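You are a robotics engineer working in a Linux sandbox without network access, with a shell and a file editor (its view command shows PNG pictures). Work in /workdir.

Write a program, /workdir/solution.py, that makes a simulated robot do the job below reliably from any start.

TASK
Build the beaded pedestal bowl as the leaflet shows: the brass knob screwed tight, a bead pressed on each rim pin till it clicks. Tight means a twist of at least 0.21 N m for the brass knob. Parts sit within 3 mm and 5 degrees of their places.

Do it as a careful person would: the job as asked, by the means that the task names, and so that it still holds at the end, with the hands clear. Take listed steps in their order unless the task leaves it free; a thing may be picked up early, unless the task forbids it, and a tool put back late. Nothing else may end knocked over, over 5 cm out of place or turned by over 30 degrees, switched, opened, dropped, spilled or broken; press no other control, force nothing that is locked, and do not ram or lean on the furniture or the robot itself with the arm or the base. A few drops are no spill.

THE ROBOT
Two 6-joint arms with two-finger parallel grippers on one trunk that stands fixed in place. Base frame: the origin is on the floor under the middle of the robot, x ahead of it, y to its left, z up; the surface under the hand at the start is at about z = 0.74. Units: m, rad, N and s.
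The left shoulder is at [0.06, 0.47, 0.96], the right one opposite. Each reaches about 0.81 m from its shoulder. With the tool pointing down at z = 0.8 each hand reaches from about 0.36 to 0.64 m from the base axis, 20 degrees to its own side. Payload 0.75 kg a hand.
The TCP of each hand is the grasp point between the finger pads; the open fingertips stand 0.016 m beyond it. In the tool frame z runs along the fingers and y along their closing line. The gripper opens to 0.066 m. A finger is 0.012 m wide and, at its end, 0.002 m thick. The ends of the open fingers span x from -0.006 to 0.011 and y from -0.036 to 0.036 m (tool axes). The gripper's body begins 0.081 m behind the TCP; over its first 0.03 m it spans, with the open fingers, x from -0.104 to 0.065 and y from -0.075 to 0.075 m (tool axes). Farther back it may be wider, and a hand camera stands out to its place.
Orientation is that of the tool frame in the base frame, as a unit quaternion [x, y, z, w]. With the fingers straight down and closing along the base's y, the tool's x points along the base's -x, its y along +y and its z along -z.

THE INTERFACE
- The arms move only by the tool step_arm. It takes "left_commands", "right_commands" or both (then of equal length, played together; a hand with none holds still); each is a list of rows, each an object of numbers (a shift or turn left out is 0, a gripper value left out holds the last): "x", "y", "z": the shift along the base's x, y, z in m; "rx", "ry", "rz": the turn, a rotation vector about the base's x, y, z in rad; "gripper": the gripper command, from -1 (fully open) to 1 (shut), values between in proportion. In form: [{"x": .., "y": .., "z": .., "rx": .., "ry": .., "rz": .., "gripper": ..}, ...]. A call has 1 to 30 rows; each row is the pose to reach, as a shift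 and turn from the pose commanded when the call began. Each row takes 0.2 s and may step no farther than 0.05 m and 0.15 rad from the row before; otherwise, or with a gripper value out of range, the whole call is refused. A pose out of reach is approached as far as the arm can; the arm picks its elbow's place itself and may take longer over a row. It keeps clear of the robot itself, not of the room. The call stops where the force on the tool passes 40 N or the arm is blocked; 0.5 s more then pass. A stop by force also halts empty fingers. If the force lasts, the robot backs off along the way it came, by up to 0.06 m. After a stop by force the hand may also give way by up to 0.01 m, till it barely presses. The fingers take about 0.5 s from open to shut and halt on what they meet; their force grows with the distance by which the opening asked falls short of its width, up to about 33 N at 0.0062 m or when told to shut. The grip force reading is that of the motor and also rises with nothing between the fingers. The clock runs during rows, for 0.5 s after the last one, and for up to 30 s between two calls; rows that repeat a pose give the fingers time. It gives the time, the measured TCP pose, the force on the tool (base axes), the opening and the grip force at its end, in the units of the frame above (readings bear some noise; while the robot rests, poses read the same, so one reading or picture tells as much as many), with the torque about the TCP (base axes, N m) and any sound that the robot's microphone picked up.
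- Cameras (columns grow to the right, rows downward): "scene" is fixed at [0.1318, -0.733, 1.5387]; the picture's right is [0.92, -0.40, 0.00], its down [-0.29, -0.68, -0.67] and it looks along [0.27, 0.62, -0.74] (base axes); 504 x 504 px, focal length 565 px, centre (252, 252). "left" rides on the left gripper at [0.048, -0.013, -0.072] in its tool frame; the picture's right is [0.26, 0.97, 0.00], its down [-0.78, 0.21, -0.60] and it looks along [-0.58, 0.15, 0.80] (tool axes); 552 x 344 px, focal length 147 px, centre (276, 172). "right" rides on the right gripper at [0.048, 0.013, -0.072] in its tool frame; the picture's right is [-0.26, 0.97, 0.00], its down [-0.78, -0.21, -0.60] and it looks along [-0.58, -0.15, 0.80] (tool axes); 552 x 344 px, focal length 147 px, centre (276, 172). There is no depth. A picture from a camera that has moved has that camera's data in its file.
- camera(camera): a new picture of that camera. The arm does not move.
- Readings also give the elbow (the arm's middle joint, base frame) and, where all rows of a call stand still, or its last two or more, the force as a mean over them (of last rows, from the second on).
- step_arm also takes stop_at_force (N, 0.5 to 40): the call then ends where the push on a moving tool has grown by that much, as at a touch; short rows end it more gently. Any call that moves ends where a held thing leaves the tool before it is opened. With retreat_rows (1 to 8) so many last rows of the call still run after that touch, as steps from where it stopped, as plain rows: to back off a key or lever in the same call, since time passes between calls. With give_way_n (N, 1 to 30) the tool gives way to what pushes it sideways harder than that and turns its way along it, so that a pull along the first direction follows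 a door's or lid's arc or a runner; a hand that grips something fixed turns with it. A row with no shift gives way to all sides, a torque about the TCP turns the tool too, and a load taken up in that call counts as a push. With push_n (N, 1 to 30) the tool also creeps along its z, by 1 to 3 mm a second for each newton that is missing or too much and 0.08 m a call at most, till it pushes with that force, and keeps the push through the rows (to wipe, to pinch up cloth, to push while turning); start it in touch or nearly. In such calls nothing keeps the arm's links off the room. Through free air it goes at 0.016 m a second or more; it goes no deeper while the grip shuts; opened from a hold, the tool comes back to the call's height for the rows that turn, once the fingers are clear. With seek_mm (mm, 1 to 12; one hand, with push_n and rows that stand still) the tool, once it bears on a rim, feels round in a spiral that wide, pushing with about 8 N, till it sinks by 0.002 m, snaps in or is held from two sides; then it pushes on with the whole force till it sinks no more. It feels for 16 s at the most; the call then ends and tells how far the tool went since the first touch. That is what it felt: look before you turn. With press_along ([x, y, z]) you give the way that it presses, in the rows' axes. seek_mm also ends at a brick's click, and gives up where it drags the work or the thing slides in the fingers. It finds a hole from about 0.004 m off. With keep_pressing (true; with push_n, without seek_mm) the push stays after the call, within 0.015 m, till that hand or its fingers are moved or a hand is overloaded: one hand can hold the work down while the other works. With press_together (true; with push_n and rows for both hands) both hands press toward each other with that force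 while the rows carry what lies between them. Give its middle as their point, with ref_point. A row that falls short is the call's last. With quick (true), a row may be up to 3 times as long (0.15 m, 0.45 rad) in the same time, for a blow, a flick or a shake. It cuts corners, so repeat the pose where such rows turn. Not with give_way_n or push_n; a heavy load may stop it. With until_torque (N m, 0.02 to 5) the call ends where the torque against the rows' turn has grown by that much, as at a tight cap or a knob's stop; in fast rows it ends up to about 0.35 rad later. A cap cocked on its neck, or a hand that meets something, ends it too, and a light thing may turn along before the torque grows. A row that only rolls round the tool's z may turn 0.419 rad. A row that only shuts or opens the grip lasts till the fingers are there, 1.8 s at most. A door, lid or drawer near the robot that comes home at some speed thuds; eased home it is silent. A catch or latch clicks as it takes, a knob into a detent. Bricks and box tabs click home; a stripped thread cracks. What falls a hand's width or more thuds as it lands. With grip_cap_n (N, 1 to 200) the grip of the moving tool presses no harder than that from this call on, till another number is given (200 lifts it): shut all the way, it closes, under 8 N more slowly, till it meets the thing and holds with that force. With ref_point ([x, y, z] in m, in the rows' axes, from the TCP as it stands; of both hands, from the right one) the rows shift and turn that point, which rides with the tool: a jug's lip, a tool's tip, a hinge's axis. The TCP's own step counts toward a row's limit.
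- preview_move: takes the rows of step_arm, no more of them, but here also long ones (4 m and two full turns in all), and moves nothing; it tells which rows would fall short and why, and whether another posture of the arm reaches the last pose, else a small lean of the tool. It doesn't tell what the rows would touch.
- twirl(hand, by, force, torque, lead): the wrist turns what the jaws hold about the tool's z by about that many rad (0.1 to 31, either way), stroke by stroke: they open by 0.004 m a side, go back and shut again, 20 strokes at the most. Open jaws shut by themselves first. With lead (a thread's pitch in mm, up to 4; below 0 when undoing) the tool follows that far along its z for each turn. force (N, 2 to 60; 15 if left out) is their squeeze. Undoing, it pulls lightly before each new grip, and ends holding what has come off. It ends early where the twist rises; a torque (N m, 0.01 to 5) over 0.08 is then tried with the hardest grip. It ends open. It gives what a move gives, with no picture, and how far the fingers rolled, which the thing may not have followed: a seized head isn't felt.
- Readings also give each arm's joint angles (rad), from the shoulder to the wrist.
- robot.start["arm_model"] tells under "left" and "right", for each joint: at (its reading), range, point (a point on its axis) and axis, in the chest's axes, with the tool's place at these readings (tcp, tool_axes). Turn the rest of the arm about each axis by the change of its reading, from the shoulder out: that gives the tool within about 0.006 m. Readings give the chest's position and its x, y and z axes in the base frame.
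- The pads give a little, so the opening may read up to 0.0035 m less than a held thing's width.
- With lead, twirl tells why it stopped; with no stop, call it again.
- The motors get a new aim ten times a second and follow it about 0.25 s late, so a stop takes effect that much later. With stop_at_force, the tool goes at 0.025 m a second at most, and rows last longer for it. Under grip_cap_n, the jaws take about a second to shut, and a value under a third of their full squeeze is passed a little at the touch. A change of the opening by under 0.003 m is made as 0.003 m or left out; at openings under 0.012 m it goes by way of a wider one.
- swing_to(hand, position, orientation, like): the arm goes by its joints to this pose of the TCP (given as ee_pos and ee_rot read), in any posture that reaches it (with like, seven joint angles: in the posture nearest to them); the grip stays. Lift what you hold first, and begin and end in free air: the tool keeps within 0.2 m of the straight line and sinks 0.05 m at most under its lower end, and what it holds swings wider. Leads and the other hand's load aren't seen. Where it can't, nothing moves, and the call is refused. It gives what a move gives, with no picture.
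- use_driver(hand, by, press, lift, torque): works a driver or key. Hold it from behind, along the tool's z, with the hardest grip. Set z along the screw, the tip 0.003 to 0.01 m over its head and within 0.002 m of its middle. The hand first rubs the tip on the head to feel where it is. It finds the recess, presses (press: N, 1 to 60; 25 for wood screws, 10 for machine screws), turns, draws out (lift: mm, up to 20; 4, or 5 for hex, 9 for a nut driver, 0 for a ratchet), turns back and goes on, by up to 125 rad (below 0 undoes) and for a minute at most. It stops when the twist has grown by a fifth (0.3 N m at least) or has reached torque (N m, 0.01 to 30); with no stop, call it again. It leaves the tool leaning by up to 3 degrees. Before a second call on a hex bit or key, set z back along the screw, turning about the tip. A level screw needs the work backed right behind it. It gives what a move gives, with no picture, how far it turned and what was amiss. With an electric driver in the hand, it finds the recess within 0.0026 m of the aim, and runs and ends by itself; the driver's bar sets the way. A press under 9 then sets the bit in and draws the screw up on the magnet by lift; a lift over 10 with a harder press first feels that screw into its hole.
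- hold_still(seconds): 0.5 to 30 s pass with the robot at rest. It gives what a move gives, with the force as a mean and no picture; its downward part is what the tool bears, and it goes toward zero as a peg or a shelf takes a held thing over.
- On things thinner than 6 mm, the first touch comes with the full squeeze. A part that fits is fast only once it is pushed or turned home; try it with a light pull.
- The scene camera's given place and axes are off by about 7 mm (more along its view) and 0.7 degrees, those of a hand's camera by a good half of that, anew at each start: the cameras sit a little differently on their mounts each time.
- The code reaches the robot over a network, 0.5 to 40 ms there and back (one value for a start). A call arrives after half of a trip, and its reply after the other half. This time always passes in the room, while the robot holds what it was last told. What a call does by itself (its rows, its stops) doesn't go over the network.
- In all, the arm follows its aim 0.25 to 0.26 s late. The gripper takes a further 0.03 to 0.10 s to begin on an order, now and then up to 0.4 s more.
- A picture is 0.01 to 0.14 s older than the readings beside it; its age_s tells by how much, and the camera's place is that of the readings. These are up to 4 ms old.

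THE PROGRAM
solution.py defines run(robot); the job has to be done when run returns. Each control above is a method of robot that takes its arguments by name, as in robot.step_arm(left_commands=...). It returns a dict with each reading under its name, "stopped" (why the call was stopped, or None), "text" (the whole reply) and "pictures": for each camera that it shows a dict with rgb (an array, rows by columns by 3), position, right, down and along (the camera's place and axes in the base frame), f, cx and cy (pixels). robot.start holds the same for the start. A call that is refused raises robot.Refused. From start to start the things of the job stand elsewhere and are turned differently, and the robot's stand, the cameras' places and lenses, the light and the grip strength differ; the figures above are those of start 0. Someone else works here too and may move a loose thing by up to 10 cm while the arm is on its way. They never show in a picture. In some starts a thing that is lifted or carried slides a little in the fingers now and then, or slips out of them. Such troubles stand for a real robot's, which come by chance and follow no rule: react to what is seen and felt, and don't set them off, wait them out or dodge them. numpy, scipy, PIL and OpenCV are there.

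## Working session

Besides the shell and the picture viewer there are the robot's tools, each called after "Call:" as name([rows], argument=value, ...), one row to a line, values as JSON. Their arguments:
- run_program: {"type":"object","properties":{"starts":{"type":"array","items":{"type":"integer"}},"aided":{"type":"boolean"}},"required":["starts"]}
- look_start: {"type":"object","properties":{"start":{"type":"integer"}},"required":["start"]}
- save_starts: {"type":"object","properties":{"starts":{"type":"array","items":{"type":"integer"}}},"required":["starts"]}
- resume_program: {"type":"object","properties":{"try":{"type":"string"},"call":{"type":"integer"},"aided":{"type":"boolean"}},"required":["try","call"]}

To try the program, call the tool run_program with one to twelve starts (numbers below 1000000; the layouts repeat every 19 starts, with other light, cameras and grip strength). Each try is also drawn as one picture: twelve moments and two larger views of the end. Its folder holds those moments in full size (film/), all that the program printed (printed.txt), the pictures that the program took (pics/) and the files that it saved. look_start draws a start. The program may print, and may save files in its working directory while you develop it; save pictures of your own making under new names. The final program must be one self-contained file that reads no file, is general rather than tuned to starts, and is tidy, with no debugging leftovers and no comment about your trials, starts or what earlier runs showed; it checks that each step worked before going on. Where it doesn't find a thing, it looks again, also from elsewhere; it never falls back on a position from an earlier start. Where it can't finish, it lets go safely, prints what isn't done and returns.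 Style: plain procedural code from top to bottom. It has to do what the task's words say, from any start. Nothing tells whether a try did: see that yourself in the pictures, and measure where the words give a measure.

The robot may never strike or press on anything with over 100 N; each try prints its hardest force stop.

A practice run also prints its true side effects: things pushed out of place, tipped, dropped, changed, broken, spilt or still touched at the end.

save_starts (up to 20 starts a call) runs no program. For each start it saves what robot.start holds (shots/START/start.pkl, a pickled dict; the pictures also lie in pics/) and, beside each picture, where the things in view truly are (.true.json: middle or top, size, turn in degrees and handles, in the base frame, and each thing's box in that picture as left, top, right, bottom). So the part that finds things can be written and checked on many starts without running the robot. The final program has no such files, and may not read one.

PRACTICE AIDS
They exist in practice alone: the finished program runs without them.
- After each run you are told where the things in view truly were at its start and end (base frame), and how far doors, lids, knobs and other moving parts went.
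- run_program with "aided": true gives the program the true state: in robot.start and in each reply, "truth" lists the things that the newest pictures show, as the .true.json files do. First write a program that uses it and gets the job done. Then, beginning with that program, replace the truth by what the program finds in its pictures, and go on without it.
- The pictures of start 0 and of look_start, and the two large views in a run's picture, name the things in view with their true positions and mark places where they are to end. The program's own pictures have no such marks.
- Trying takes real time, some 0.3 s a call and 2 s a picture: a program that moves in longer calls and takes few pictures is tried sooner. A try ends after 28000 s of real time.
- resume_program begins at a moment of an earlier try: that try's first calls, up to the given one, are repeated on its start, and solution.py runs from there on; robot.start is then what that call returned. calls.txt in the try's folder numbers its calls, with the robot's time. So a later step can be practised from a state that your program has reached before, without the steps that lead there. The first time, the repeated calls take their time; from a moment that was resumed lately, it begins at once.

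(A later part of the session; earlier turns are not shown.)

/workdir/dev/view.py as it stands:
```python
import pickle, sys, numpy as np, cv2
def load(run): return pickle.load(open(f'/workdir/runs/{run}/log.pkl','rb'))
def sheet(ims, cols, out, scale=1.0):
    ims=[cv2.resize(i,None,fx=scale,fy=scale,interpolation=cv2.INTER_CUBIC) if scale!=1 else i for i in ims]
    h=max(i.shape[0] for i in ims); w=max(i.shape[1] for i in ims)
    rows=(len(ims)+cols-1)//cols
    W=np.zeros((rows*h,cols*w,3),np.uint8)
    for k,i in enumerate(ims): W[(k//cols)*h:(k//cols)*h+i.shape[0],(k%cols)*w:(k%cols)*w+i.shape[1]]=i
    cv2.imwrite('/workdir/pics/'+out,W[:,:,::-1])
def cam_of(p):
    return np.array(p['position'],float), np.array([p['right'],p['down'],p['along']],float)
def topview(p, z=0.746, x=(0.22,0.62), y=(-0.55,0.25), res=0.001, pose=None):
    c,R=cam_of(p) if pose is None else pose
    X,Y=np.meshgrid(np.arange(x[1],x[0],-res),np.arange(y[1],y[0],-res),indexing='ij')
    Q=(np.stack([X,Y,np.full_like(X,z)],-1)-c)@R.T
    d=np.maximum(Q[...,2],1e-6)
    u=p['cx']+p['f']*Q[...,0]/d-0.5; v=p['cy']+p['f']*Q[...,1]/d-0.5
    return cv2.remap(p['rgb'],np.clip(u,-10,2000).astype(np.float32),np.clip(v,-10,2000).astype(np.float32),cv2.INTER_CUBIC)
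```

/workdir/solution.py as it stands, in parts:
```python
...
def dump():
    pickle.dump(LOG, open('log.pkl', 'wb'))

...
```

View /workdir/pics/a.png

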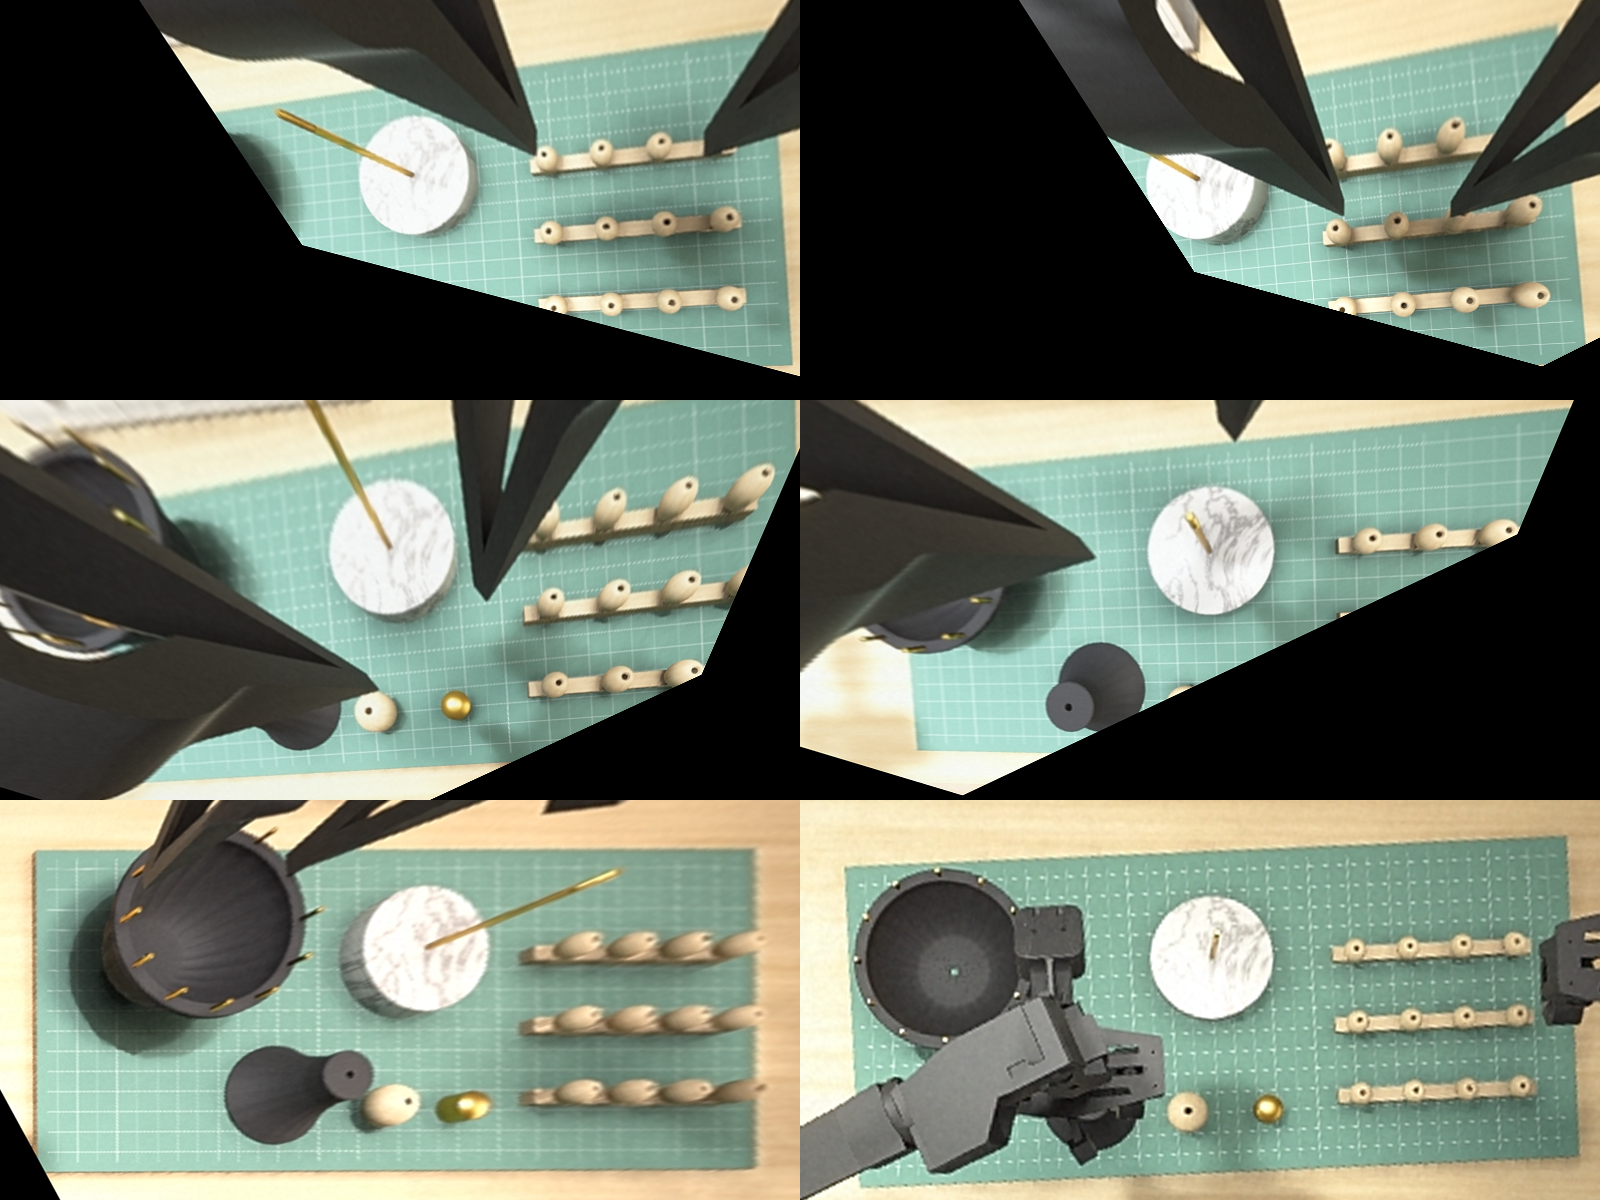

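```bash
cd /workdir; python3 -c "
import sys; sys.path.insert(0,'dev')
from view import *
L=load('002_start1')
P=[p for d in L[1:] for c,p in d['pictures'].items()]
sheet([P[4]['rgb'][:200],P[7]['rgb'][:220]],1,'a.png',3)
"
```

```text
(no output)
```

View /workdir/pics/a.png

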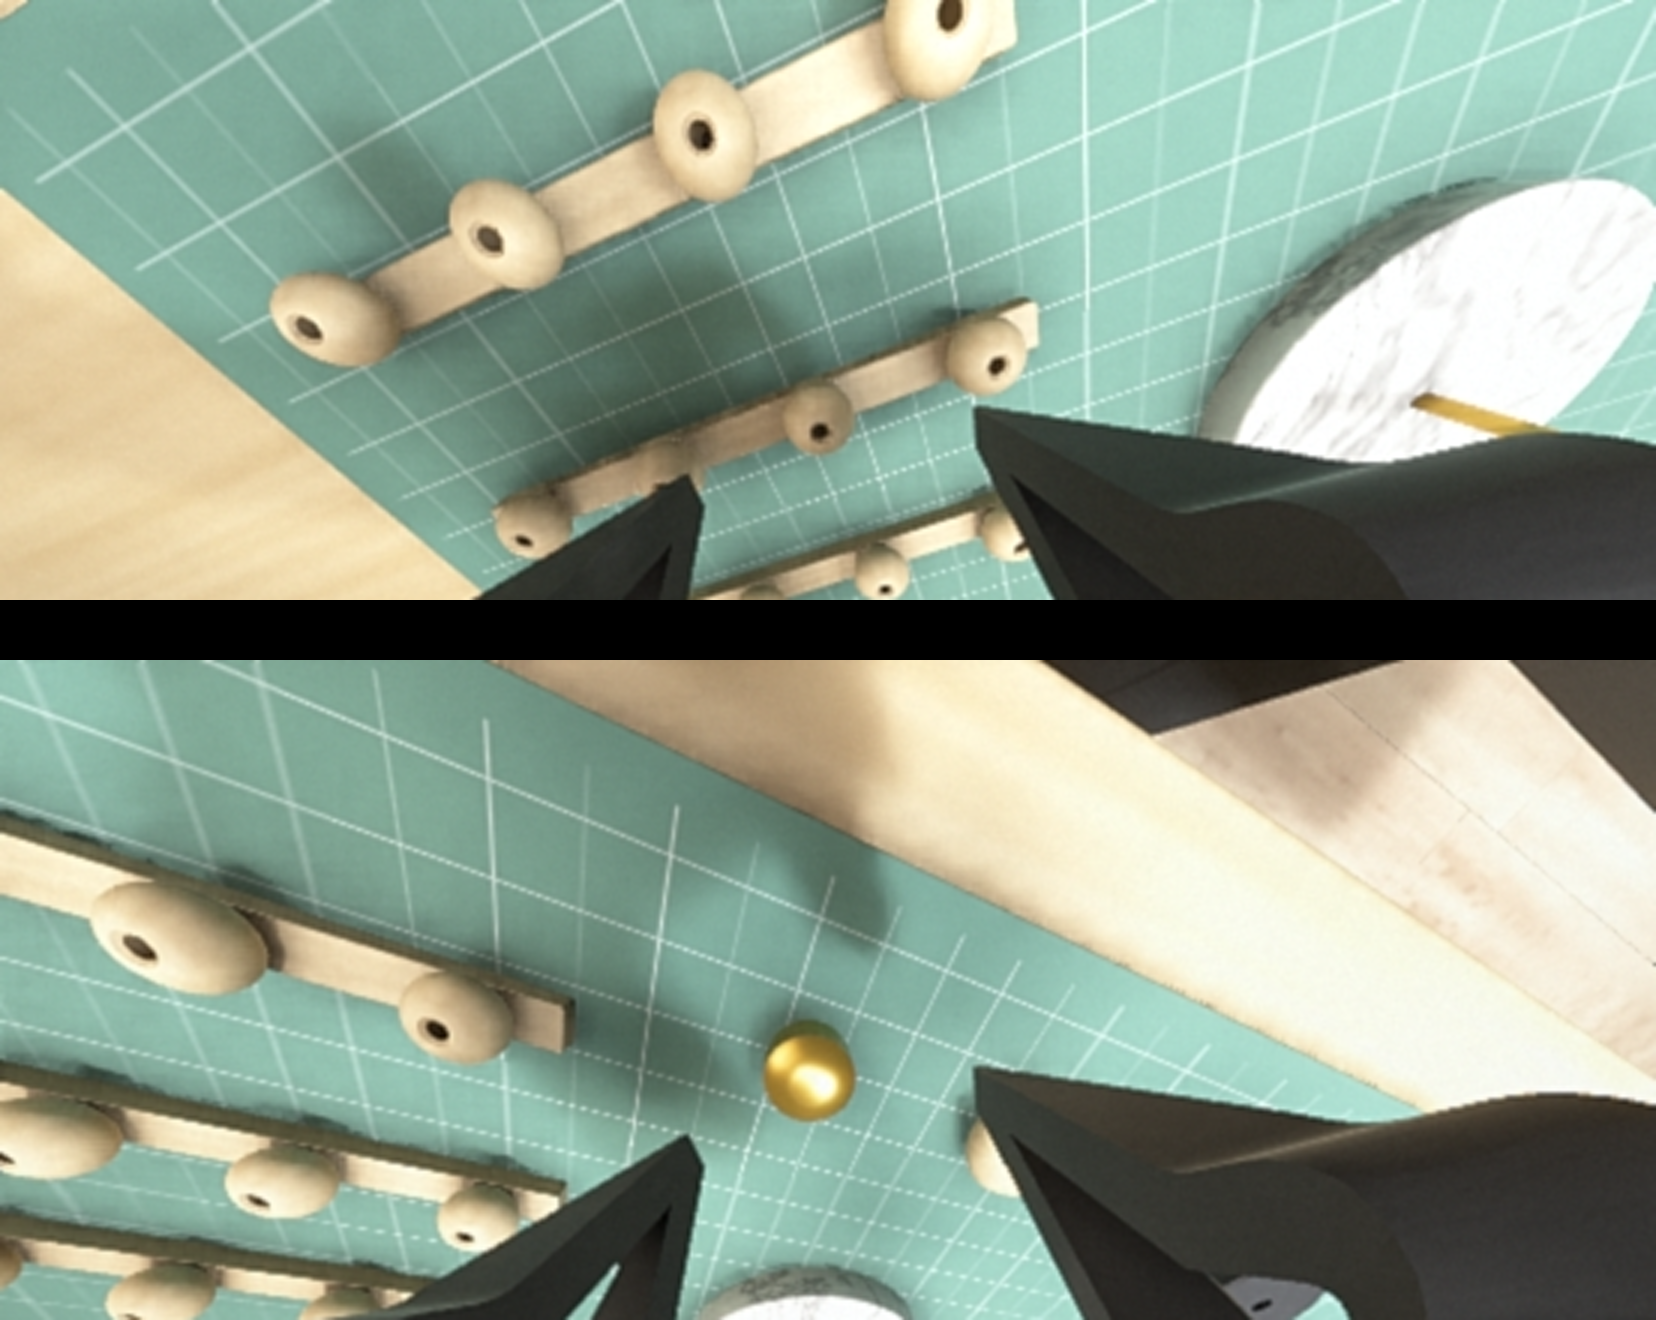

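```bash
cd /workdir
cat > dev/grid0.py <<'EOF'
import sys; sys.path.insert(0,'/workdir/dev')
from view import *
from scipy.spatial.transform import Rotation as Rot
from scipy.optimize import least_squares
def ridges(rgb, sigma=1.0):
    im=rgb.astype(np.float32)
    sm=cv2.GaussianBlur(im,(0,0),1.5)
    green=((sm[...,1]-sm[...,0])>0.06*sm[...,1])&(sm[...,1]>60)&(sm[...,1]>sm[...,2]*0.97)
    green=cv2.erode(green.astype(np.uint8),np.ones((5,5),np.uint8))>0
    g=cv2.GaussianBlur(np.log(im[...,0]+im[...,2]*0.5+im[...,1]*0.5+20),(0,0),sigma)
    gx=cv2.Sobel(g,-1,1,0,ksize=1)/2; gy=cv2.Sobel(g,-1,0,1,ksize=1)/2
    gxx=cv2.Sobel(g,-1,2,0,ksize=1); gyy=cv2.Sobel(g,-1,0,2,ksize=1); gxy=cv2.Sobel(g,-1,1,1,ksize=3)/4
    a=cv2.GaussianBlur(gxx,(0,0),1.2); b=cv2.GaussianBlur(gyy,(0,0),1.2); c=cv2.GaussianBlur(gxy,(0,0),1.2)
    th=0.5*np.arctan2(-2*c,-(a-b))
    nx,ny=np.cos(th),np.sin(th)
    cur=gxx*nx*nx+2*gxy*nx*ny+gyy*ny*ny
    oth=gxx*ny*ny-2*gxy*nx*ny+gyy*nx*nx
    t=-(gx*nx+gy*ny)/np.minimum(cur,-1e-6)
    ok=green&(cur<-0.008)&(np.abs(t*nx)<=0.55)&(np.abs(t*ny)<=0.55)&(np.abs(oth)<-0.5*cur)
    v,u=np.nonzero(ok)
    return np.stack([u+0.5+(t*nx)[ok],v+0.5+(t*ny)[ok]],1),np.stack([nx[ok],ny[ok]],1),-cur[ok]
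def rot_fit(p,pts,nrm):
    c,R=cam_of(p)
    rays=np.c_[(pts-[p['cx'],p['cy']])/p['f'],np.ones(len(pts))]
    def res(w):
        Rw=R@Rot.from_rotvec(w).as_matrix().T
        out=[]
        for k in (0,1):
            d=Rw[:,k]; tan=d[:2]-rays[:,:2]*d[2]
            out.append((tan*nrm).sum(1)/np.linalg.norm(tan,axis=1))
        out=np.array(out); k=np.abs(out).argmin(0)
        return out[k,np.arange(len(k))],k
    w=least_squares(lambda w:res(w)[0],np.zeros(3),loss='cauchy',f_scale=0.06).x
    r,k=res(w)
    return w,R@Rot.from_rotvec(w).as_matrix().T,rays,r,k
if __name__=='__main__':
    L=load('002_start1')
    P=[p for d in L[1:] for c,p in d['pictures'].items()]
    ims=[]
    for p in P[3:14]:
        pts,nrm,s=ridges(p['rgb'])
        w,R,rays,r,k=rot_fit(p,pts,nrm)
        c=np.array(p['position'])
        d=rays@R; xy=d[:,:2]/-d[:,2:]*(c[2]-0.746)
        out=[]
        for ax in (0,1):
            m=(k==1-ax)&(np.abs(r)<0.1)
            per=np.arange(0.012,0.03,0.00002)
            S=np.abs(np.exp(2j*np.pi*xy[m,ax][None]/per[:,None]).mean(1))
            out.append((round(per[S.argmax()]*1000,2),round(S.max(),2)))
        print(len(pts),np.round(np.degrees(w),2),np.median(np.abs(r)).round(3),c.round(3),out,round(out[0][0]/out[1][0],4))
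        ims.append(topview(p,pose=(c,R)))
    sheet([ims[i] for i in (0,1,3,4,7,10)],2,'a.png')
EOF
python3 dev/grid0.py
```

```text
5108 [ 3.12  6.44 -2.67] 0.062 [ 0.352 -0.338  0.971] [(np.float64(19.06), np.float64(0.47)), (np.float64(18.58), np.float64(0.43))] 1.0258
5147 [ 2.93  2.32 -3.95] 0.041 [ 0.334 -0.326  0.89 ] [(np.float64(18.84), np.float64(0.76)), (np.float64(19.5), np.float64(0.62))] 0.9662
5139 [ 5.82  2.11 -5.6 ] 0.045 [ 0.339 -0.364  0.891] [(np.float64(19.5), np.float64(0.77)), (np.float64(20.2), np.float64(0.54))] 0.9653
5022 [ 9.53  6.62 -5.01] 0.065 [ 0.286 -0.221  0.933] [(np.float64(18.2), np.float64(0.45)), (np.float64(19.38), np.float64(0.43))] 0.9391
4444 [ 5.    5.18 -6.28] 0.065 [ 0.257 -0.218  0.881] [(np.float64(17.94), np.float64(0.62)), (np.float64(18.76), np.float64(0.67))] 0.9563
4713 [ 6.1   6.24 -5.32] 0.055 [ 0.264 -0.145  0.902] [(np.float64(18.1), np.float64(0.57)), (np.float64(18.38), np.float64(0.7))] 0.9848
3700 [ 6.52  5.03 -3.1 ] 0.056 [ 0.284 -0.057  0.933] [(np.float64(18.48), np.float64(0.72)), (np.float64(19.06), np.float64(0.73))] 0.9696
5416 [ 7.02  5.02 -3.04] 0.051 [ 0.407 -0.166  0.991] [(np.float64(19.36), np.float64(0.6)), (np.float64(19.54), np.float64(0.56))] 0.9908
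3706 [ 7.64  4.29 -3.55] 0.048 [ 0.392 -0.183  0.974] [(np.float64(19.22), np.float64(0.52)), (np.float64(22.5), np.float64(0.57))] 0.8542
2591 [ 8.66  4.4  -2.4 ] 0.045 [ 0.365 -0.016  0.938] [(np.float64(19.18), np.float64(0.71)), (np.float64(19.28), np.float64(0.73))] 0.9948
4072 [ 4.85 11.2  -1.28] 0.072 [ 0.331 -0.288  1.072] [(np.float64(20.32), np.float64(0.48)), (np.float64(20.2), np.float64(0.46))] 1.0059
```

View /workdir/pics/a.png

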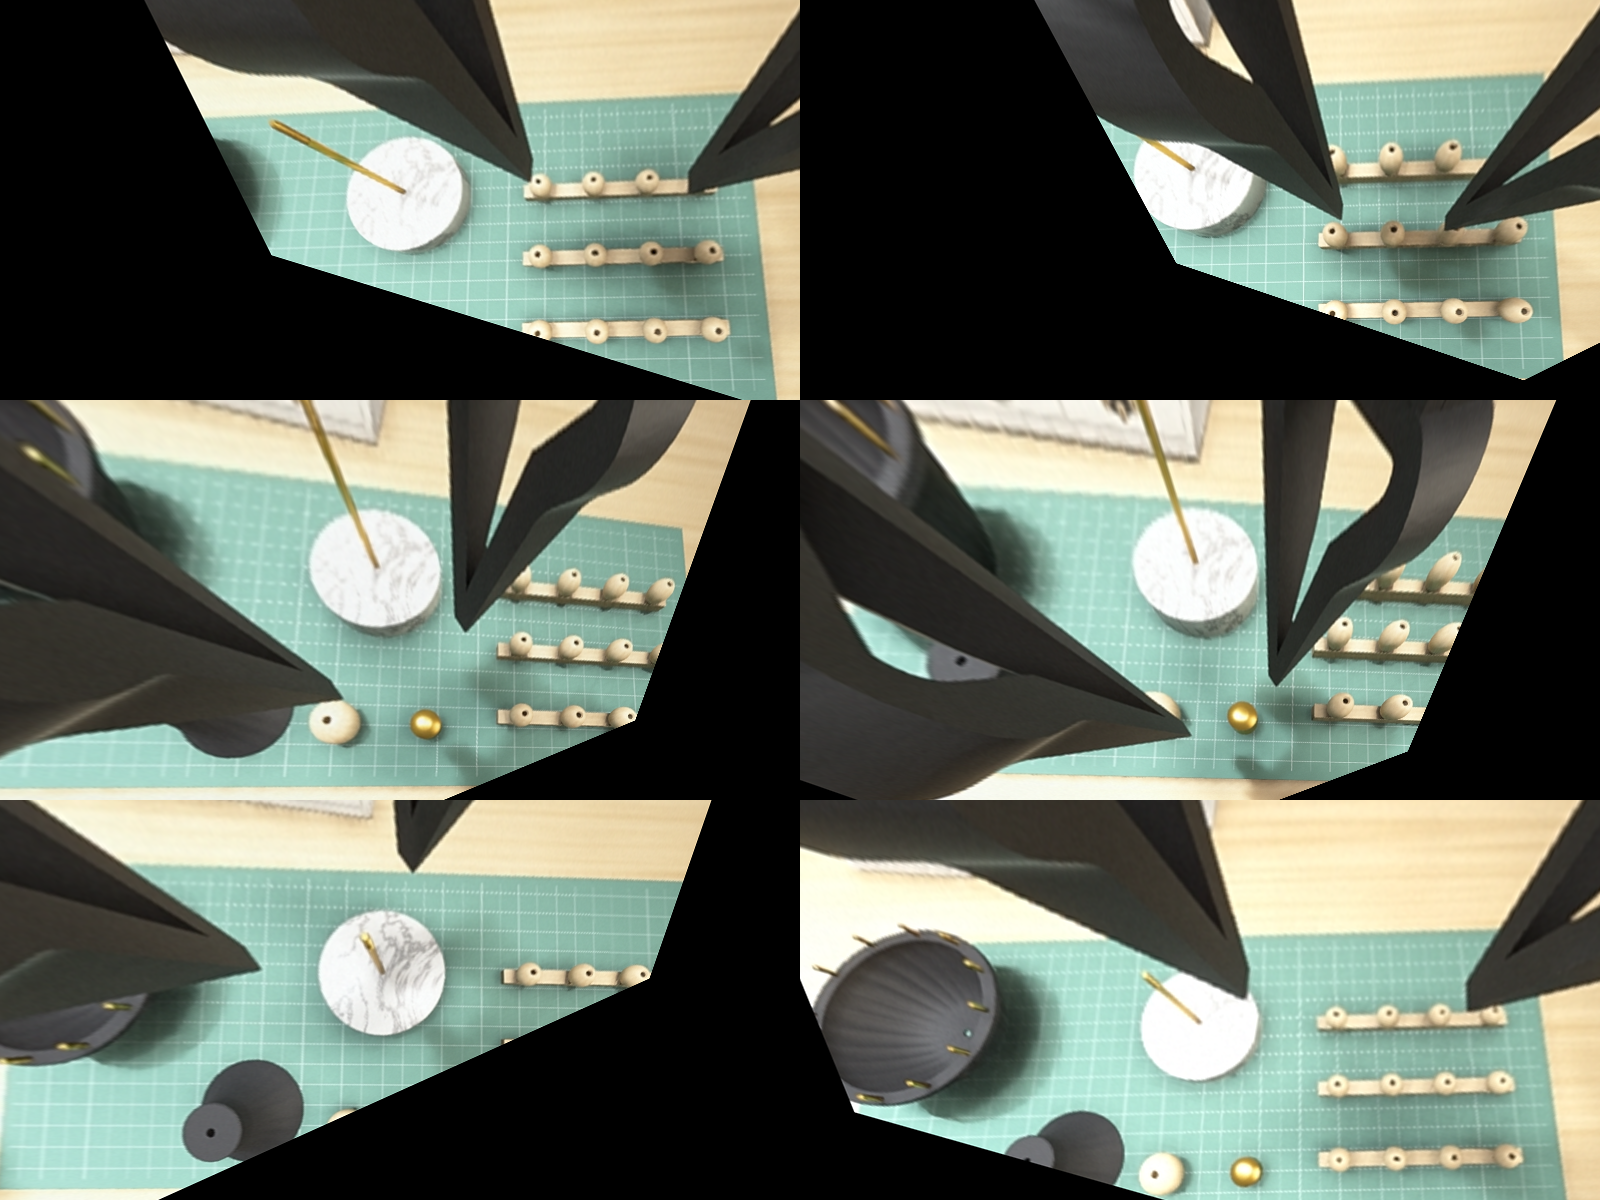

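```bash
cd /workdir; cat > dev/grid1.py <<'EOF'
from grid0 import *
from scipy.optimize import minimize
import matplotlib; matplotlib.use('Agg'); import matplotlib.pyplot as plt
def plane(rays,R,h):
    d=rays@R; return d[:,:2]/-d[:,2:]*h
L=load('002_start1')
P=[p for d in L[1:] for c,p in d['pictures'].items()]
ims=[]; fig,ax_=plt.subplots(8,1,figsize=(16,10))
for n,p in enumerate([P[i] for i in (3,4,9,10)]):
    pts,nrm,s=ridges(p['rgb'])
    w,R,rays,r,k=rot_fit(p,pts,nrm)
    c,R0=cam_of(p); h=c[2]-0.746
    def score(w,bw):
        xy=plane(rays,R0@Rot.from_rotvec(w).as_matrix().T,h); t=0
        for ax in (0,1):
            m=(k==1-ax)&(np.abs(r)<0.25)
            v=xy[m,ax]; v=(v-np.median(v))/ (np.percentile(v,75)-np.percentile(v,25))*0.12
            H=np.histogram(v,np.arange(-0.5,0.5,0.0002))[0].astype(np.float32)
            H=cv2.GaussianBlur(H[None],(0,0),bw/0.0002)[0]
            t+=(H**2).sum()/m.sum()
        return -t
    best=None
    for trial in range(12):
        x=w+np.random.randn(3)*0.03
        for bw in (0.002,0.001,0.0005):
            o=minimize(score,x,args=(bw,),method='Nelder-Mead',options=dict(initial_simplex=np.r_[[x],x+np.eye(3)*bw*10],xatol=1e-4,fatol=1e-3)); x=o.x
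        if best is None or o.fun<best.fun: best=o
    R=R0@Rot.from_rotvec(best.x).as_matrix().T
    xy=plane(rays,R,h)+c[:2]; out=[]
    for ax in (0,1):
        m=(k==1-ax)&(np.abs(r)<0.25)
        per=np.arange(0.012,0.03,0.00001)
        S=np.abs(np.exp(2j*np.pi*xy[m,ax][None]/per[:,None]).mean(1))
        out.append((round(float(per[S.argmax()]*1000),2),round(float(S.max()),2)))
        ax_[n+4*ax].hist(xy[m,ax],np.arange(0.2,0.6,0.0005) if ax==0 else np.arange(-0.55,0.25,0.0005))
    print(np.round(np.degrees(best.x),2),out,out[0][0]/out[1][0])
    ims.append(topview(p,pose=(c,R)))
sheet(ims,2,'a.png'); plt.tight_layout(); plt.savefig('/workdir/pics/b.png')
EOF
cd dev; python3 grid1.py
```

```text
Traceback (most recent call last):
  File "/workdir/dev/grid1.py", line 3, in <module>
    import matplotlib; matplotlib.use('Agg'); import matplotlib.pyplot as plt
    ^^^^^^^^^^^^^^^^^
ModuleNotFoundError: No module named 'matplotlib'
```

```bash
cd /workdir/dev; sed -i '/matplotlib/d; s/; fig,ax_=plt.subplots(8,1,figsize=(16,10))//; s/; plt.tight_layout().*//' grid1.py
python3 - <<'EOF'
s=open('grid1.py').read()
s=s.replace("        ax_[n+4*ax].hist(xy[m,ax],np.arange(0.2,0.6,0.0005) if ax==0 else np.arange(-0.55,0.25,0.0005))\n",
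"""        from scipy.signal import find_peaks
        e=np.arange(-0.7,0.8,0.0001); H=cv2.GaussianBlur(np.histogram(xy[m,ax],e)[0].astype(np.float32)[None],(0,0),5)[0]
        pk=find_peaks(H,height=H.max()*0.12,distance=80)[0]
        print(ax,' '.join('%.1f'%(v/10) for v in np.diff(pk)))
""")
open('grid1.py','w').write(s)
EOF
python3 grid1.py
```

```text
0 19.5 39.4 19.5 19.5 19.8 19.8 19.5 19.6 19.8 19.9 19.6 19.5 21.0
1 19.2 19.3 19.3 19.5 20.6 19.3 19.3 19.4 20.7 19.3 19.6 19.1 19.4 20.7 19.4 19.5 19.4 20.9 20.2 19.5 19.4 19.7 19.3 19.5
[ 5.38  0.16 -3.66] [(19.71, 0.97), (19.68, 0.97)] 1.0015243902439026
0 19.4 38.8 19.3 19.3 19.4 19.5 19.2 77.9
1 19.0 19.0 19.1 19.5 19.9 19.0 19.6 19.1 19.9 19.1 19.5 19.2 18.9 20.4 19.1 19.1 19.2 20.4 19.3
[ 4.41 -0.1  -4.76] [(19.36, 0.95), (19.39, 0.98)] 0.998452810727179
0 19.2 19.5 19.4 19.5 19.3 19.3 19.4 19.5 19.5 19.4 38.9 19.4 20.4
1 20.4 19.2 19.2 19.1 20.5 19.1 19.1 19.1 19.1 20.3 38.2 19.2 20.4 19.0
[ 4.18  3.56 -2.82] [(19.44, 0.96), (19.41, 0.93)] 1.001545595054096
0 19.7 19.6 19.7 19.6 19.6 19.5 19.9 19.6 19.4 19.9 19.8 19.5 19.7 20.5
1 19.3 19.5 19.5 19.9 19.5 19.5 20.8 19.3 19.3 19.5 19.4 20.7 19.5 19.3 19.3 20.8 19.4 19.4 19.3 19.6 20.3 19.2 19.2 19.3 21.6 19.2 19.3 19.3 19.1 19.3 19.3 19.3
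[ 5.17  2.33 -2.15] [(19.68, 0.97), (19.64, 0.95)] 1.0020366598778003
```

View /workdir/pics/a.png

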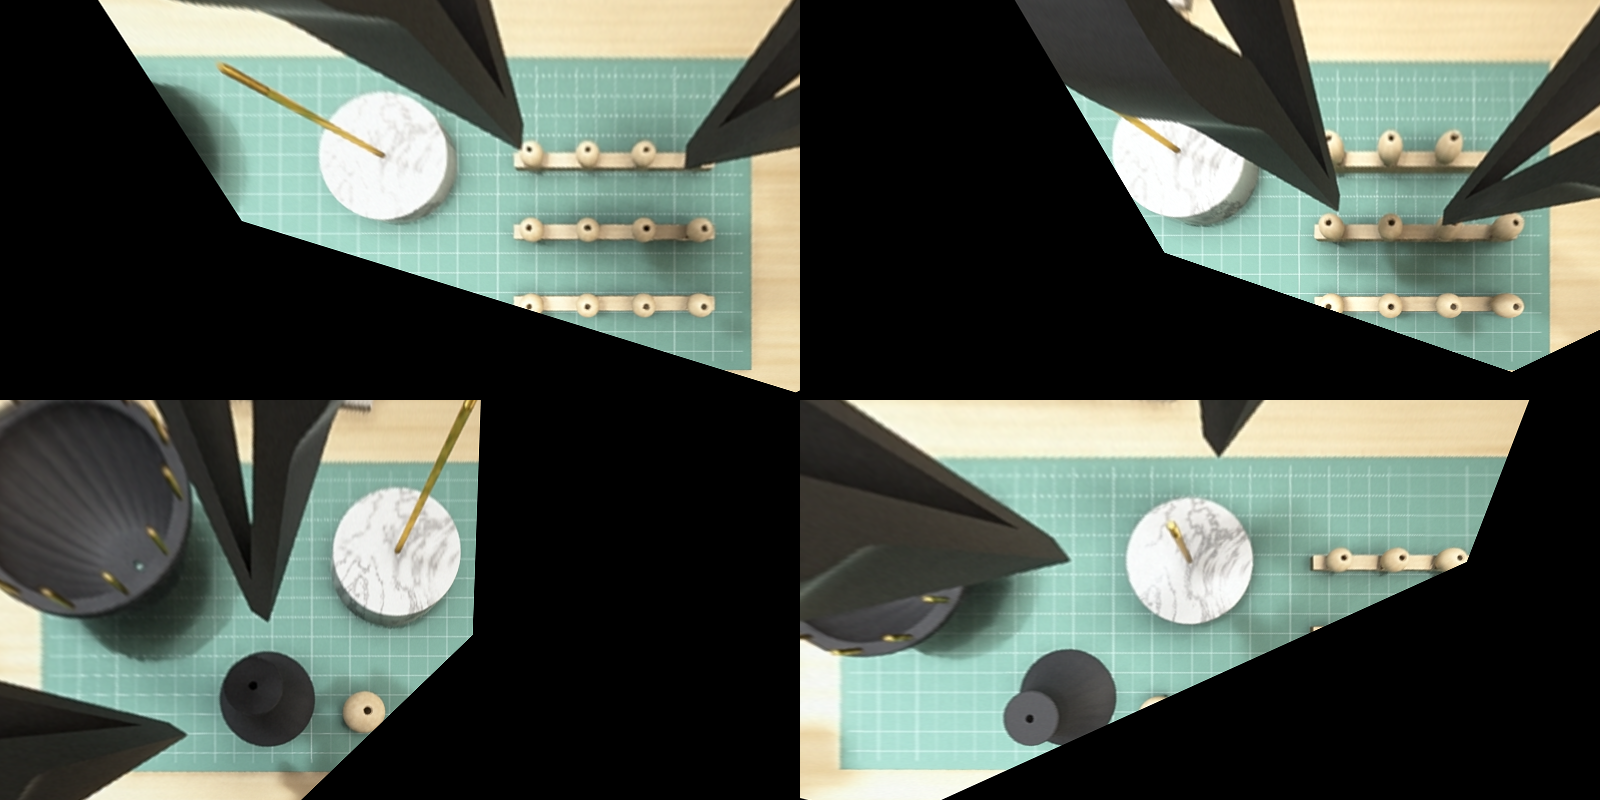

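```bash
cd /workdir
cat > dev/wrap.py <<'EOF'


# ---- development wrapper (not part of the final program) ----
import pickle as _pickle, time as _time, traceback as _tb
_inner_run = run
class _Spy:
    def __init__(self, robot):
        self._r = robot; self.Refused = robot.Refused; self.start = robot.start
        self.log = [dict(call='start', args={}, reply=self._plain(robot.start))]
    def _plain(self, r):
        d = {k: v for k, v in r.items() if k != 'pictures'}
        d['pictures'] = {c: dict(p) for c, p in r.get('pictures', {}).items()}
        return d
    def __getattr__(self, name):
        f = getattr(self._r, name)
        def call(**kw):
            try:
                r = f(**kw)
            except self._r.Refused as e:
                self.log.append(dict(call=name, args=kw, refused=str(e))); raise
            self.log.append(dict(call=name, args=kw, reply=self._plain(r)))
            return r
        return call
def run(robot):
    global SPY
    SPY = _Spy(robot)
    try:
        _inner_run(SPY)
    except Exception:
        print(_tb.format_exc())
    finally:
        _pickle.dump(SPY.log, open('log.pkl', 'wb'))
EOF
cat > dev/g.py <<'EOF'
import numpy as np, cv2
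from scipy.spatial.transform import Rotation as Rot
PITCH = 0.02
MAT_HALF = np.array([0.16, 0.36])

def turn(w):
    return Rot.from_rotvec(w).as_matrix()

def rays(pic, uv):
    uv = np.asarray(uv, float)
    return np.concatenate([(uv - [pic['cx'], pic['cy']]) / pic['f'], np.ones(uv.shape[:-1] + (1,))], -1)

def green_mask(rgb):
    sm = cv2.GaussianBlur(rgb.astype(np.float32), (0, 0), 1.5)
    r, g, b = sm[..., 0], sm[..., 1], sm[..., 2]
    return (g - r > 0.05 * g) & (g > 50) & (g > 0.95 * b)

def grid_points(pic):
    im = pic['rgb'].astype(np.float32)
    green = cv2.erode(green_mask(pic['rgb']).astype(np.uint8), np.ones((5, 5), np.uint8)) > 0
    g = cv2.GaussianBlur(np.log(im @ np.float32([1, 0.5, 0.5]) + 20), (0, 0), 1.0)
    gx, gy = cv2.Sobel(g, -1, 1, 0, ksize=1) / 2, cv2.Sobel(g, -1, 0, 1, ksize=1) / 2
    xx, yy, xy = cv2.Sobel(g, -1, 2, 0, ksize=1), cv2.Sobel(g, -1, 0, 2, ksize=1), cv2.Sobel(g, -1, 1, 1, ksize=3) / 4
    angle = 0.5 * np.arctan2(-2 * cv2.GaussianBlur(xy, (0, 0), 1.2), cv2.GaussianBlur(yy - xx, (0, 0), 1.2))
    nx, ny = np.cos(angle), np.sin(angle)
    across = xx * nx * nx + 2 * xy * nx * ny + yy * ny * ny
    t = -(gx * nx + gy * ny) / np.minimum(across, -1e-6)
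    ok = green & (across < -0.007) & (np.maximum(abs(t * nx), abs(t * ny)) <= 0.52) & (abs(xx + yy - across) < -0.5 * across)
    v, u = np.nonzero(ok)
    return rays(pic, np.c_[u + 0.5 + (t * nx)[ok], v + 0.5 + (t * ny)[ok]]), np.c_[nx[ok], ny[ok]]

def grid_terms(ray, normal, f, c, R):
    """R: columns are the camera axes in the mat frame."""
    d = ray @ R.T
    down = np.maximum(-d[:, 2], 1e-3)
    a, b, h = d[:, 0] / down, d[:, 1] / down, c[2]
    hit = c[:2] + h * np.c_[a, b]
    gx = (R[0, :2] + a[:, None] * R[2, :2]) * (h / down / f)[:, None]
    gy = (R[1, :2] + b[:, None] * R[2, :2]) * (h / down / f)[:, None]
    sx, sy = np.hypot(*gx.T), np.hypot(*gy.T)
    ax, ay = abs((gx * normal).sum(1)) / sx, abs((gy * normal).sum(1)) / sy
    on_y = ay > ax
    one, zero = np.ones_like(a), np.zeros_like(a)
    J = np.where(on_y[:, None], np.c_[zero, one, b, h * (1 + b * b), -h * a * b, h * a],
                 np.c_[one, zero, a, h * a * b, -h * (1 + a * a), -h * b])
    per_pixel = np.where(on_y, sy, sx)
    usable = (np.maximum(ax, ay) > 0.95) & (per_pixel < 0.0045) & (down > 0.15)
    return hit, on_y, J, np.hypot(0.25 * per_pixel, 0.0003), usable

def grid_fit(ray, normal, f, c0, R0, seed, spread):
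    c, R = c0.copy(), R0.copy()
    hit, on_y, J, sigma, usable = grid_terms(ray, normal, f, c, R)
    far = np.hypot(*(hit - hit[seed]).T)
    for k in (0, 1):
        near = usable & (far < 0.03) & (on_y == k)
        c[k] -= np.angle(np.exp(2j * np.pi * hit[near, k] / PITCH).sum()) * PITCH / (2 * np.pi)
    prior = 1 / np.array([0.02, 0.02, spread[0], spread[1], spread[1], spread[1]]) ** 2
    for reach, soft in ((0.03, 4), (0.03, 2), (0.045, 2), (0.065, 2), (0.1, 2), (0.15, 2), (0.25, 2), (1, 2), (1, 1), (1, 1), (1, 1)):
        hit, on_y, J, sigma, usable = grid_terms(ray, normal, f, c, R)
        value = np.where(on_y, hit[:, 1], hit[:, 0])
        miss = value - PITCH * np.round(value / PITCH)
        w = (usable & (far < reach)) / (1 + (miss / (2 * soft * sigma)) ** 2) ** 2 / sigma ** 2 / 10
        H = (J * w[:, None]).T @ J + np.diag(prior)
        off = np.r_[c - c0, Rot.from_matrix(R @ R0.T).as_rotvec()]
        step = -np.linalg.solve(H, J.T @ (w * miss) + prior * off)
        c, R = c + step[:3], turn(step[3:]) @ R
    good = usable & (abs(miss) < 2.5 * sigma)
    return c, R, H, good, usable, hit, on_y, miss

def grid_pose(pic, c0, R0, spread=(0.008, 0.08)):
    ray, normal = grid_points(pic)
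    if len(ray) < 100: return None
    hit, on_y, J, sigma, usable = grid_terms(ray, normal, pic['f'], c0, R0)
    idx = np.nonzero(usable)[0]
    if len(idx) < 100: return None
    cand = idx[np.linspace(0, len(idx) - 1, 60).astype(int)]
    near = (np.linalg.norm(hit[cand, None] - hit[None], axis=2) < 0.03) & usable
    merit = np.minimum((near & on_y).sum(1), (near & ~on_y).sum(1))
    best = None
    for tries, seed in enumerate(cand[np.argsort(-merit)][[0, 4, 8, 14, 20, 28]]):
        fit = grid_fit(ray, normal, pic['f'], c0, R0, seed, spread)
        if best is None or fit[3].sum() > best[3].sum(): best = fit
        if best[3].sum() > 0.85 * best[4].sum(): break
    return best

def mat_cell(pic, c, R, reach=4):
    """Score whole-cell shifts by how well the mat's outline fits the green area."""
    green = green_mask(pic['rgb'])[2::4, 2::4]
    sm = cv2.GaussianBlur(pic['rgb'].astype(np.float32), (0, 0), 1.5)[2::4, 2::4]
    wood = (sm[..., 0] > 0.99 * sm[..., 1]) & (sm[..., 0] > 1.1 * sm[..., 2]) & (sm[..., 0] > 90)
    v, u = np.mgrid[2:pic['rgb'].shape[0]:4, 2:pic['rgb'].shape[1]:4]
    d = rays(pic, np.stack([u, v], -1) + 0.5) @ R.T
    ok = d[..., 2] < -0.2 * np.linalg.norm(d, axis=-1)
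    hit = c[:2] + c[2] * d[ok][:, :2] / -d[ok][:, 2:]
    vote = green[ok] * 1.0 - wood[ok] * 1.0
    k = np.arange(-reach, reach + 1)
    inx = abs(hit[None, :, 0] + PITCH * k[:, None]) < MAT_HALF[0]
    iny = abs(hit[None, :, 1] + PITCH * k[:, None]) < MAT_HALF[1]
    return k, (inx * vote) @ iny.T
EOF
cat > dev/t1.py <<'EOF'
from view import *
from g import *
import time, json
MAT0=np.array([0.413,-0.147,0.746])
def given(p, origin=MAT0):
    U,_,V=np.linalg.svd(np.array([p['right'],p['down'],p['along']]).T)
    return np.array(p['position'])-origin, U@V
if __name__=='__main__':
  ims=[]
  for i in range(19):
    s=pickle.load(open(f'/workdir/shots/{i}/start.pkl','rb'))
    T=json.load(open(f'/workdir/shots/{i}/pics/000_scene.true.json'))['things'][0]
    for cam in ('right','scene'):
        p=s['pictures'][cam]; c0,R0=given(p); t=time.time()
        r=grid_pose(p,c0,R0)
        if r is None: print(i,cam,'none'); continue
        c,R,H,good,usable,hit,on_y,miss=r
        k,S=mat_cell(p,c,R); a,b=np.unravel_index(S.argmax(),S.shape)
        c[:2]+=PITCH*k[[a,b]]
        print(i,cam,good.sum(),usable.sum(),np.round((c-c0)*1000,1),np.round(np.degrees(Rot.from_matrix(R@R0.T).as_rotvec()),1),np.round(np.sqrt(np.diag(np.linalg.inv(H)))[:4]*1000,1),np.sort(S.ravel())[-1]-np.sort(S.ravel())[-2],'true',np.round((np.array(T['centre'][:2])-[.453,-.147])*1000),T['yaw']+90,'%.2fs'%(time.time()-t))
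        if cam=='right': ims.append(topview(p,0,(-0.2,0.2),(-0.4,0.2),0.0015,pose=(c,R.T)))
  sheet(ims[:16],4,'a.png')
EOF
cd dev; python3 t1.py
```

```text
0 right 2850 3177 [14.2  0.5  0.6] [ 0.7  0.5 -1.5] [0.5 0.2 0.2 0.7] 77.0 true [0. 0.] 0.0 0.07s
0 scene 2838 3211 [7.2 2.7 6.2] [-0.6  0.1 -0. ] [1.  0.6 0.8 0.8] 193.0 true [0. 0.] 0.0 0.07s
1 right 2630 2909 [ 5.9 -3.7  4. ] [ 6.   0.1 -1.2] [0.7 0.4 0.3 0.9] 68.0 true [0. 0.] 0.0 0.07s
1 scene 2836 3021 [ 8.7 -1.5 -5.9] [-0.2  0.1 -0.3] [0.4 0.3 0.6 0.5] 199.0 true [0. 0.] 0.0 0.08s
2 right 3181 3455 [ 6.9  7.6 -1.3] [ 2.6 -2.2 -5.2] [0.4 0.2 0.2 0.7] 77.0 true [0. 0.] 0.0 0.07s
2 scene 2404 2652 [ 8.9 -5.6 -3.9] [-0.4  0.4 -0.4] [1.4 1.2 1.3 1. ] 117.0 true [0. 0.] 0.0 0.07s
3 right 2345 2720 [  6.5 -12.2   3.5] [-5.7 -2.3  2. ] [0.7 0.3 0.3 0.9] 61.0 true [-4. 15.] 2.0 0.05s
3 scene 1322 1589 [40.6 -2.2 -2.1] [ 0.6 -0.4 -1.9] [0.7 0.5 1.1 1. ] 100.0 true [-4. 15.] 2.0 0.14s
4 right 2634 2912 [ 4.4 12.7  2.6] [ 1.7 -1.5 -0.5] [0.6 0.3 0.3 0.8] 75.0 true [  0. -13.] 1.0 0.05s
4 scene 2076 2332 [-5.4 24.9 -2.1] [ 0.4  0.4 -0.6] [1.1 0.9 1.2 0.8] 136.0 true [  0. -13.] 1.0 0.06s
5 right 1735 2027 [11.6 -0.5  0.3] [ 3.6  0.8 -2. ] [0.9 0.5 0.6 1.2] 43.0 true [0. 0.] 0.0 0.05s
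5 scene 999 1160 [11.5  6.2 -3.4] [-0.1 -1.  -0.4] [2.8 2.8 3.1 1.8] 59.0 true [0. 0.] 0.0 0.05s
6 right 2084 2334 [16.5  1.3 -1.3] [1.1 0.7 0.4] [0.7 0.4 0.5 1.1] 56.0 true [0. 0.] 0.0 0.05s
6 scene 2668 3099 [  9.7   5.6 -11.6] [-0.2 -0.4 -0.1] [0.3 0.3 0.5 0.5] 128.0 true [0. 0.] 0.0 0.07s
7 right 2250 2556 [  5.4 -10.9  -0.6] [ 0.8 -0.1  3.4] [0.5 0.3 0.3 0.7] 56.0 true [ 3. 11.] 0.0 0.05s
7 scene 981 1172 [10.2 -5.6 -6.9] [-0.1  0.1 -0.5] [1.7 1.2 1.4 1.4] 82.0 true [ 3. 11.] 0.0 0.13s
8 right 2246 2567 [12.2 27.5 10.9] [ 4.1 -0.1 -0.4] [0.9 0.4 0.4 0.9] 46.0 true [ -9. -22.] 3.0 0.06s
8 scene 1638 1833 [20.3 32.6 -2.5] [-0.4  0.6 -2.5] [3.3 2.4 0.9 2.1] 88.0 true [ -9. -22.] 3.0 0.07s
9 right 2408 2739 [17.2 -3.2  2.7] [-1.   1.6 -3. ] [0.8 0.4 0.4 1. ] 55.0 true [0. 0.] 0.0 0.10s
9 scene 2352 2579 [11.2  3.6 -9.8] [-0.1  0.  -0.3] [1.1 0.9 1.2 0.8] 132.0 true [0. 0.] 0.0 0.08s
10 right 2346 2664 [12.6  2.7 -4.5] [-3.6 -0.7  0.4] [0.7 0.4 0.3 1. ] 50.0 true [0. 0.] 0.0 0.11s
10 scene 3237 3780 [  7.6 -13.7   4.8] [ 0.  -0.2 -0.1] [0.8 0.5 0.6 0.8] 159.0 true [0. 0.] 0.0 0.19s
11 right 2081 2329 [ 6.8  2.5 -0.5] [-1.7 -0.3 -3.6] [0.7 0.5 0.5 1.1] 35.0 true [0. 0.] 0.0 0.11s
11 scene 2620 2852 [ 7.8 -1.5 -2.1] [ 0.1 -0.4 -0.6] [0.6 0.3 0.7 0.6] 157.0 true [0. 0.] 0.0 0.20s
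12 right 2725 3112 [13.8  2.7 -0.8] [-5.6  0.   2.5] [0.7 0.4 0.3 0.9] 64.0 true [0. 0.] 0.0 0.05s
12 scene 569 728 [-55.7   9.4  -1.6] [-0.2  0.3 -0.6] [1.5 1.7 1.5 1. ] 32.0 true [0. 0.] 0.0 0.10s
13 right 1726 1993 [11.3 -0.5  5. ] [0.4 2.7 1.5] [0.9 0.5 0.5 1.1] 37.0 true [0. 0.] 0.0 0.08s
13 scene 3928 4191 [15.1  3.6 -7.3] [ 0.3 -0.1  0.5] [0.9 0.5 0.6 0.7] 97.0 true [0. 0.] 0.0 0.17s
14 right 1515 2029 [8.4 9.1 5.1] [ 3.3  1.2 -7.2] [0.5 0.4 0.3 0.9] 14.0 true [0. 0.] 0.0 0.16s
14 scene 1845 2063 [17.2 12.4 -0.2] [-0.5 -0.1  0.3] [3.2 3.3 1.5 2.3] 66.0 true [0. 0.] 0.0 0.15s
15 right 2306 2595 [12.  -0.6  3.2] [-0.1 -0.   1.6] [0.7 0.4 0.4 0.9] 46.0 true [ 2. -3.] 0.0 0.17s
15 scene 2643 2783 [  3.1  -6.4 -20.7] [0.1 0.4 0.8] [1.2 0.8 1.3 1. ] 43.0 true [ 2. -3.] 0.0 0.12s
16 right 1826 2145 [10.   6.5  2.8] [0.6 0.3 1.1] [1.  0.6 0.5 1.3] 49.0 true [  4. -11.] 0.0 0.08s
16 scene 1697 2118 [13.4 21.5  2. ] [0.2 0.6 0.1] [3.1 2.9 1.6 2. ] 61.0 true [  4. -11.] 0.0 0.38s
17 right 2173 2437 [7.  3.5 4. ] [ 3.  -0.5  1. ] [0.5 0.3 0.4 0.9] 59.0 true [0. 0.] 0.0 0.10s
17 scene 4095 4493 [15.2  4.2  2.5] [-0.1 -0.1  0.7] [0.3 0.3 0.4 0.4] 151.0 true [0. 0.] 0.0 0.23s
18 right 2031 2345 [12.  -0.8 -0.8] [-3.5 -0.3  0.5] [0.5 0.3 0.3 0.8] 55.0 true [0. 0.] 0.0 0.11s
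18 scene 3696 4091 [14.  -2.4 -2.8] [ 0.2 -0.6  0.3] [1.  0.5 0.7 0.7] 196.0 true [0. 0.] 0.0 0.18s
```

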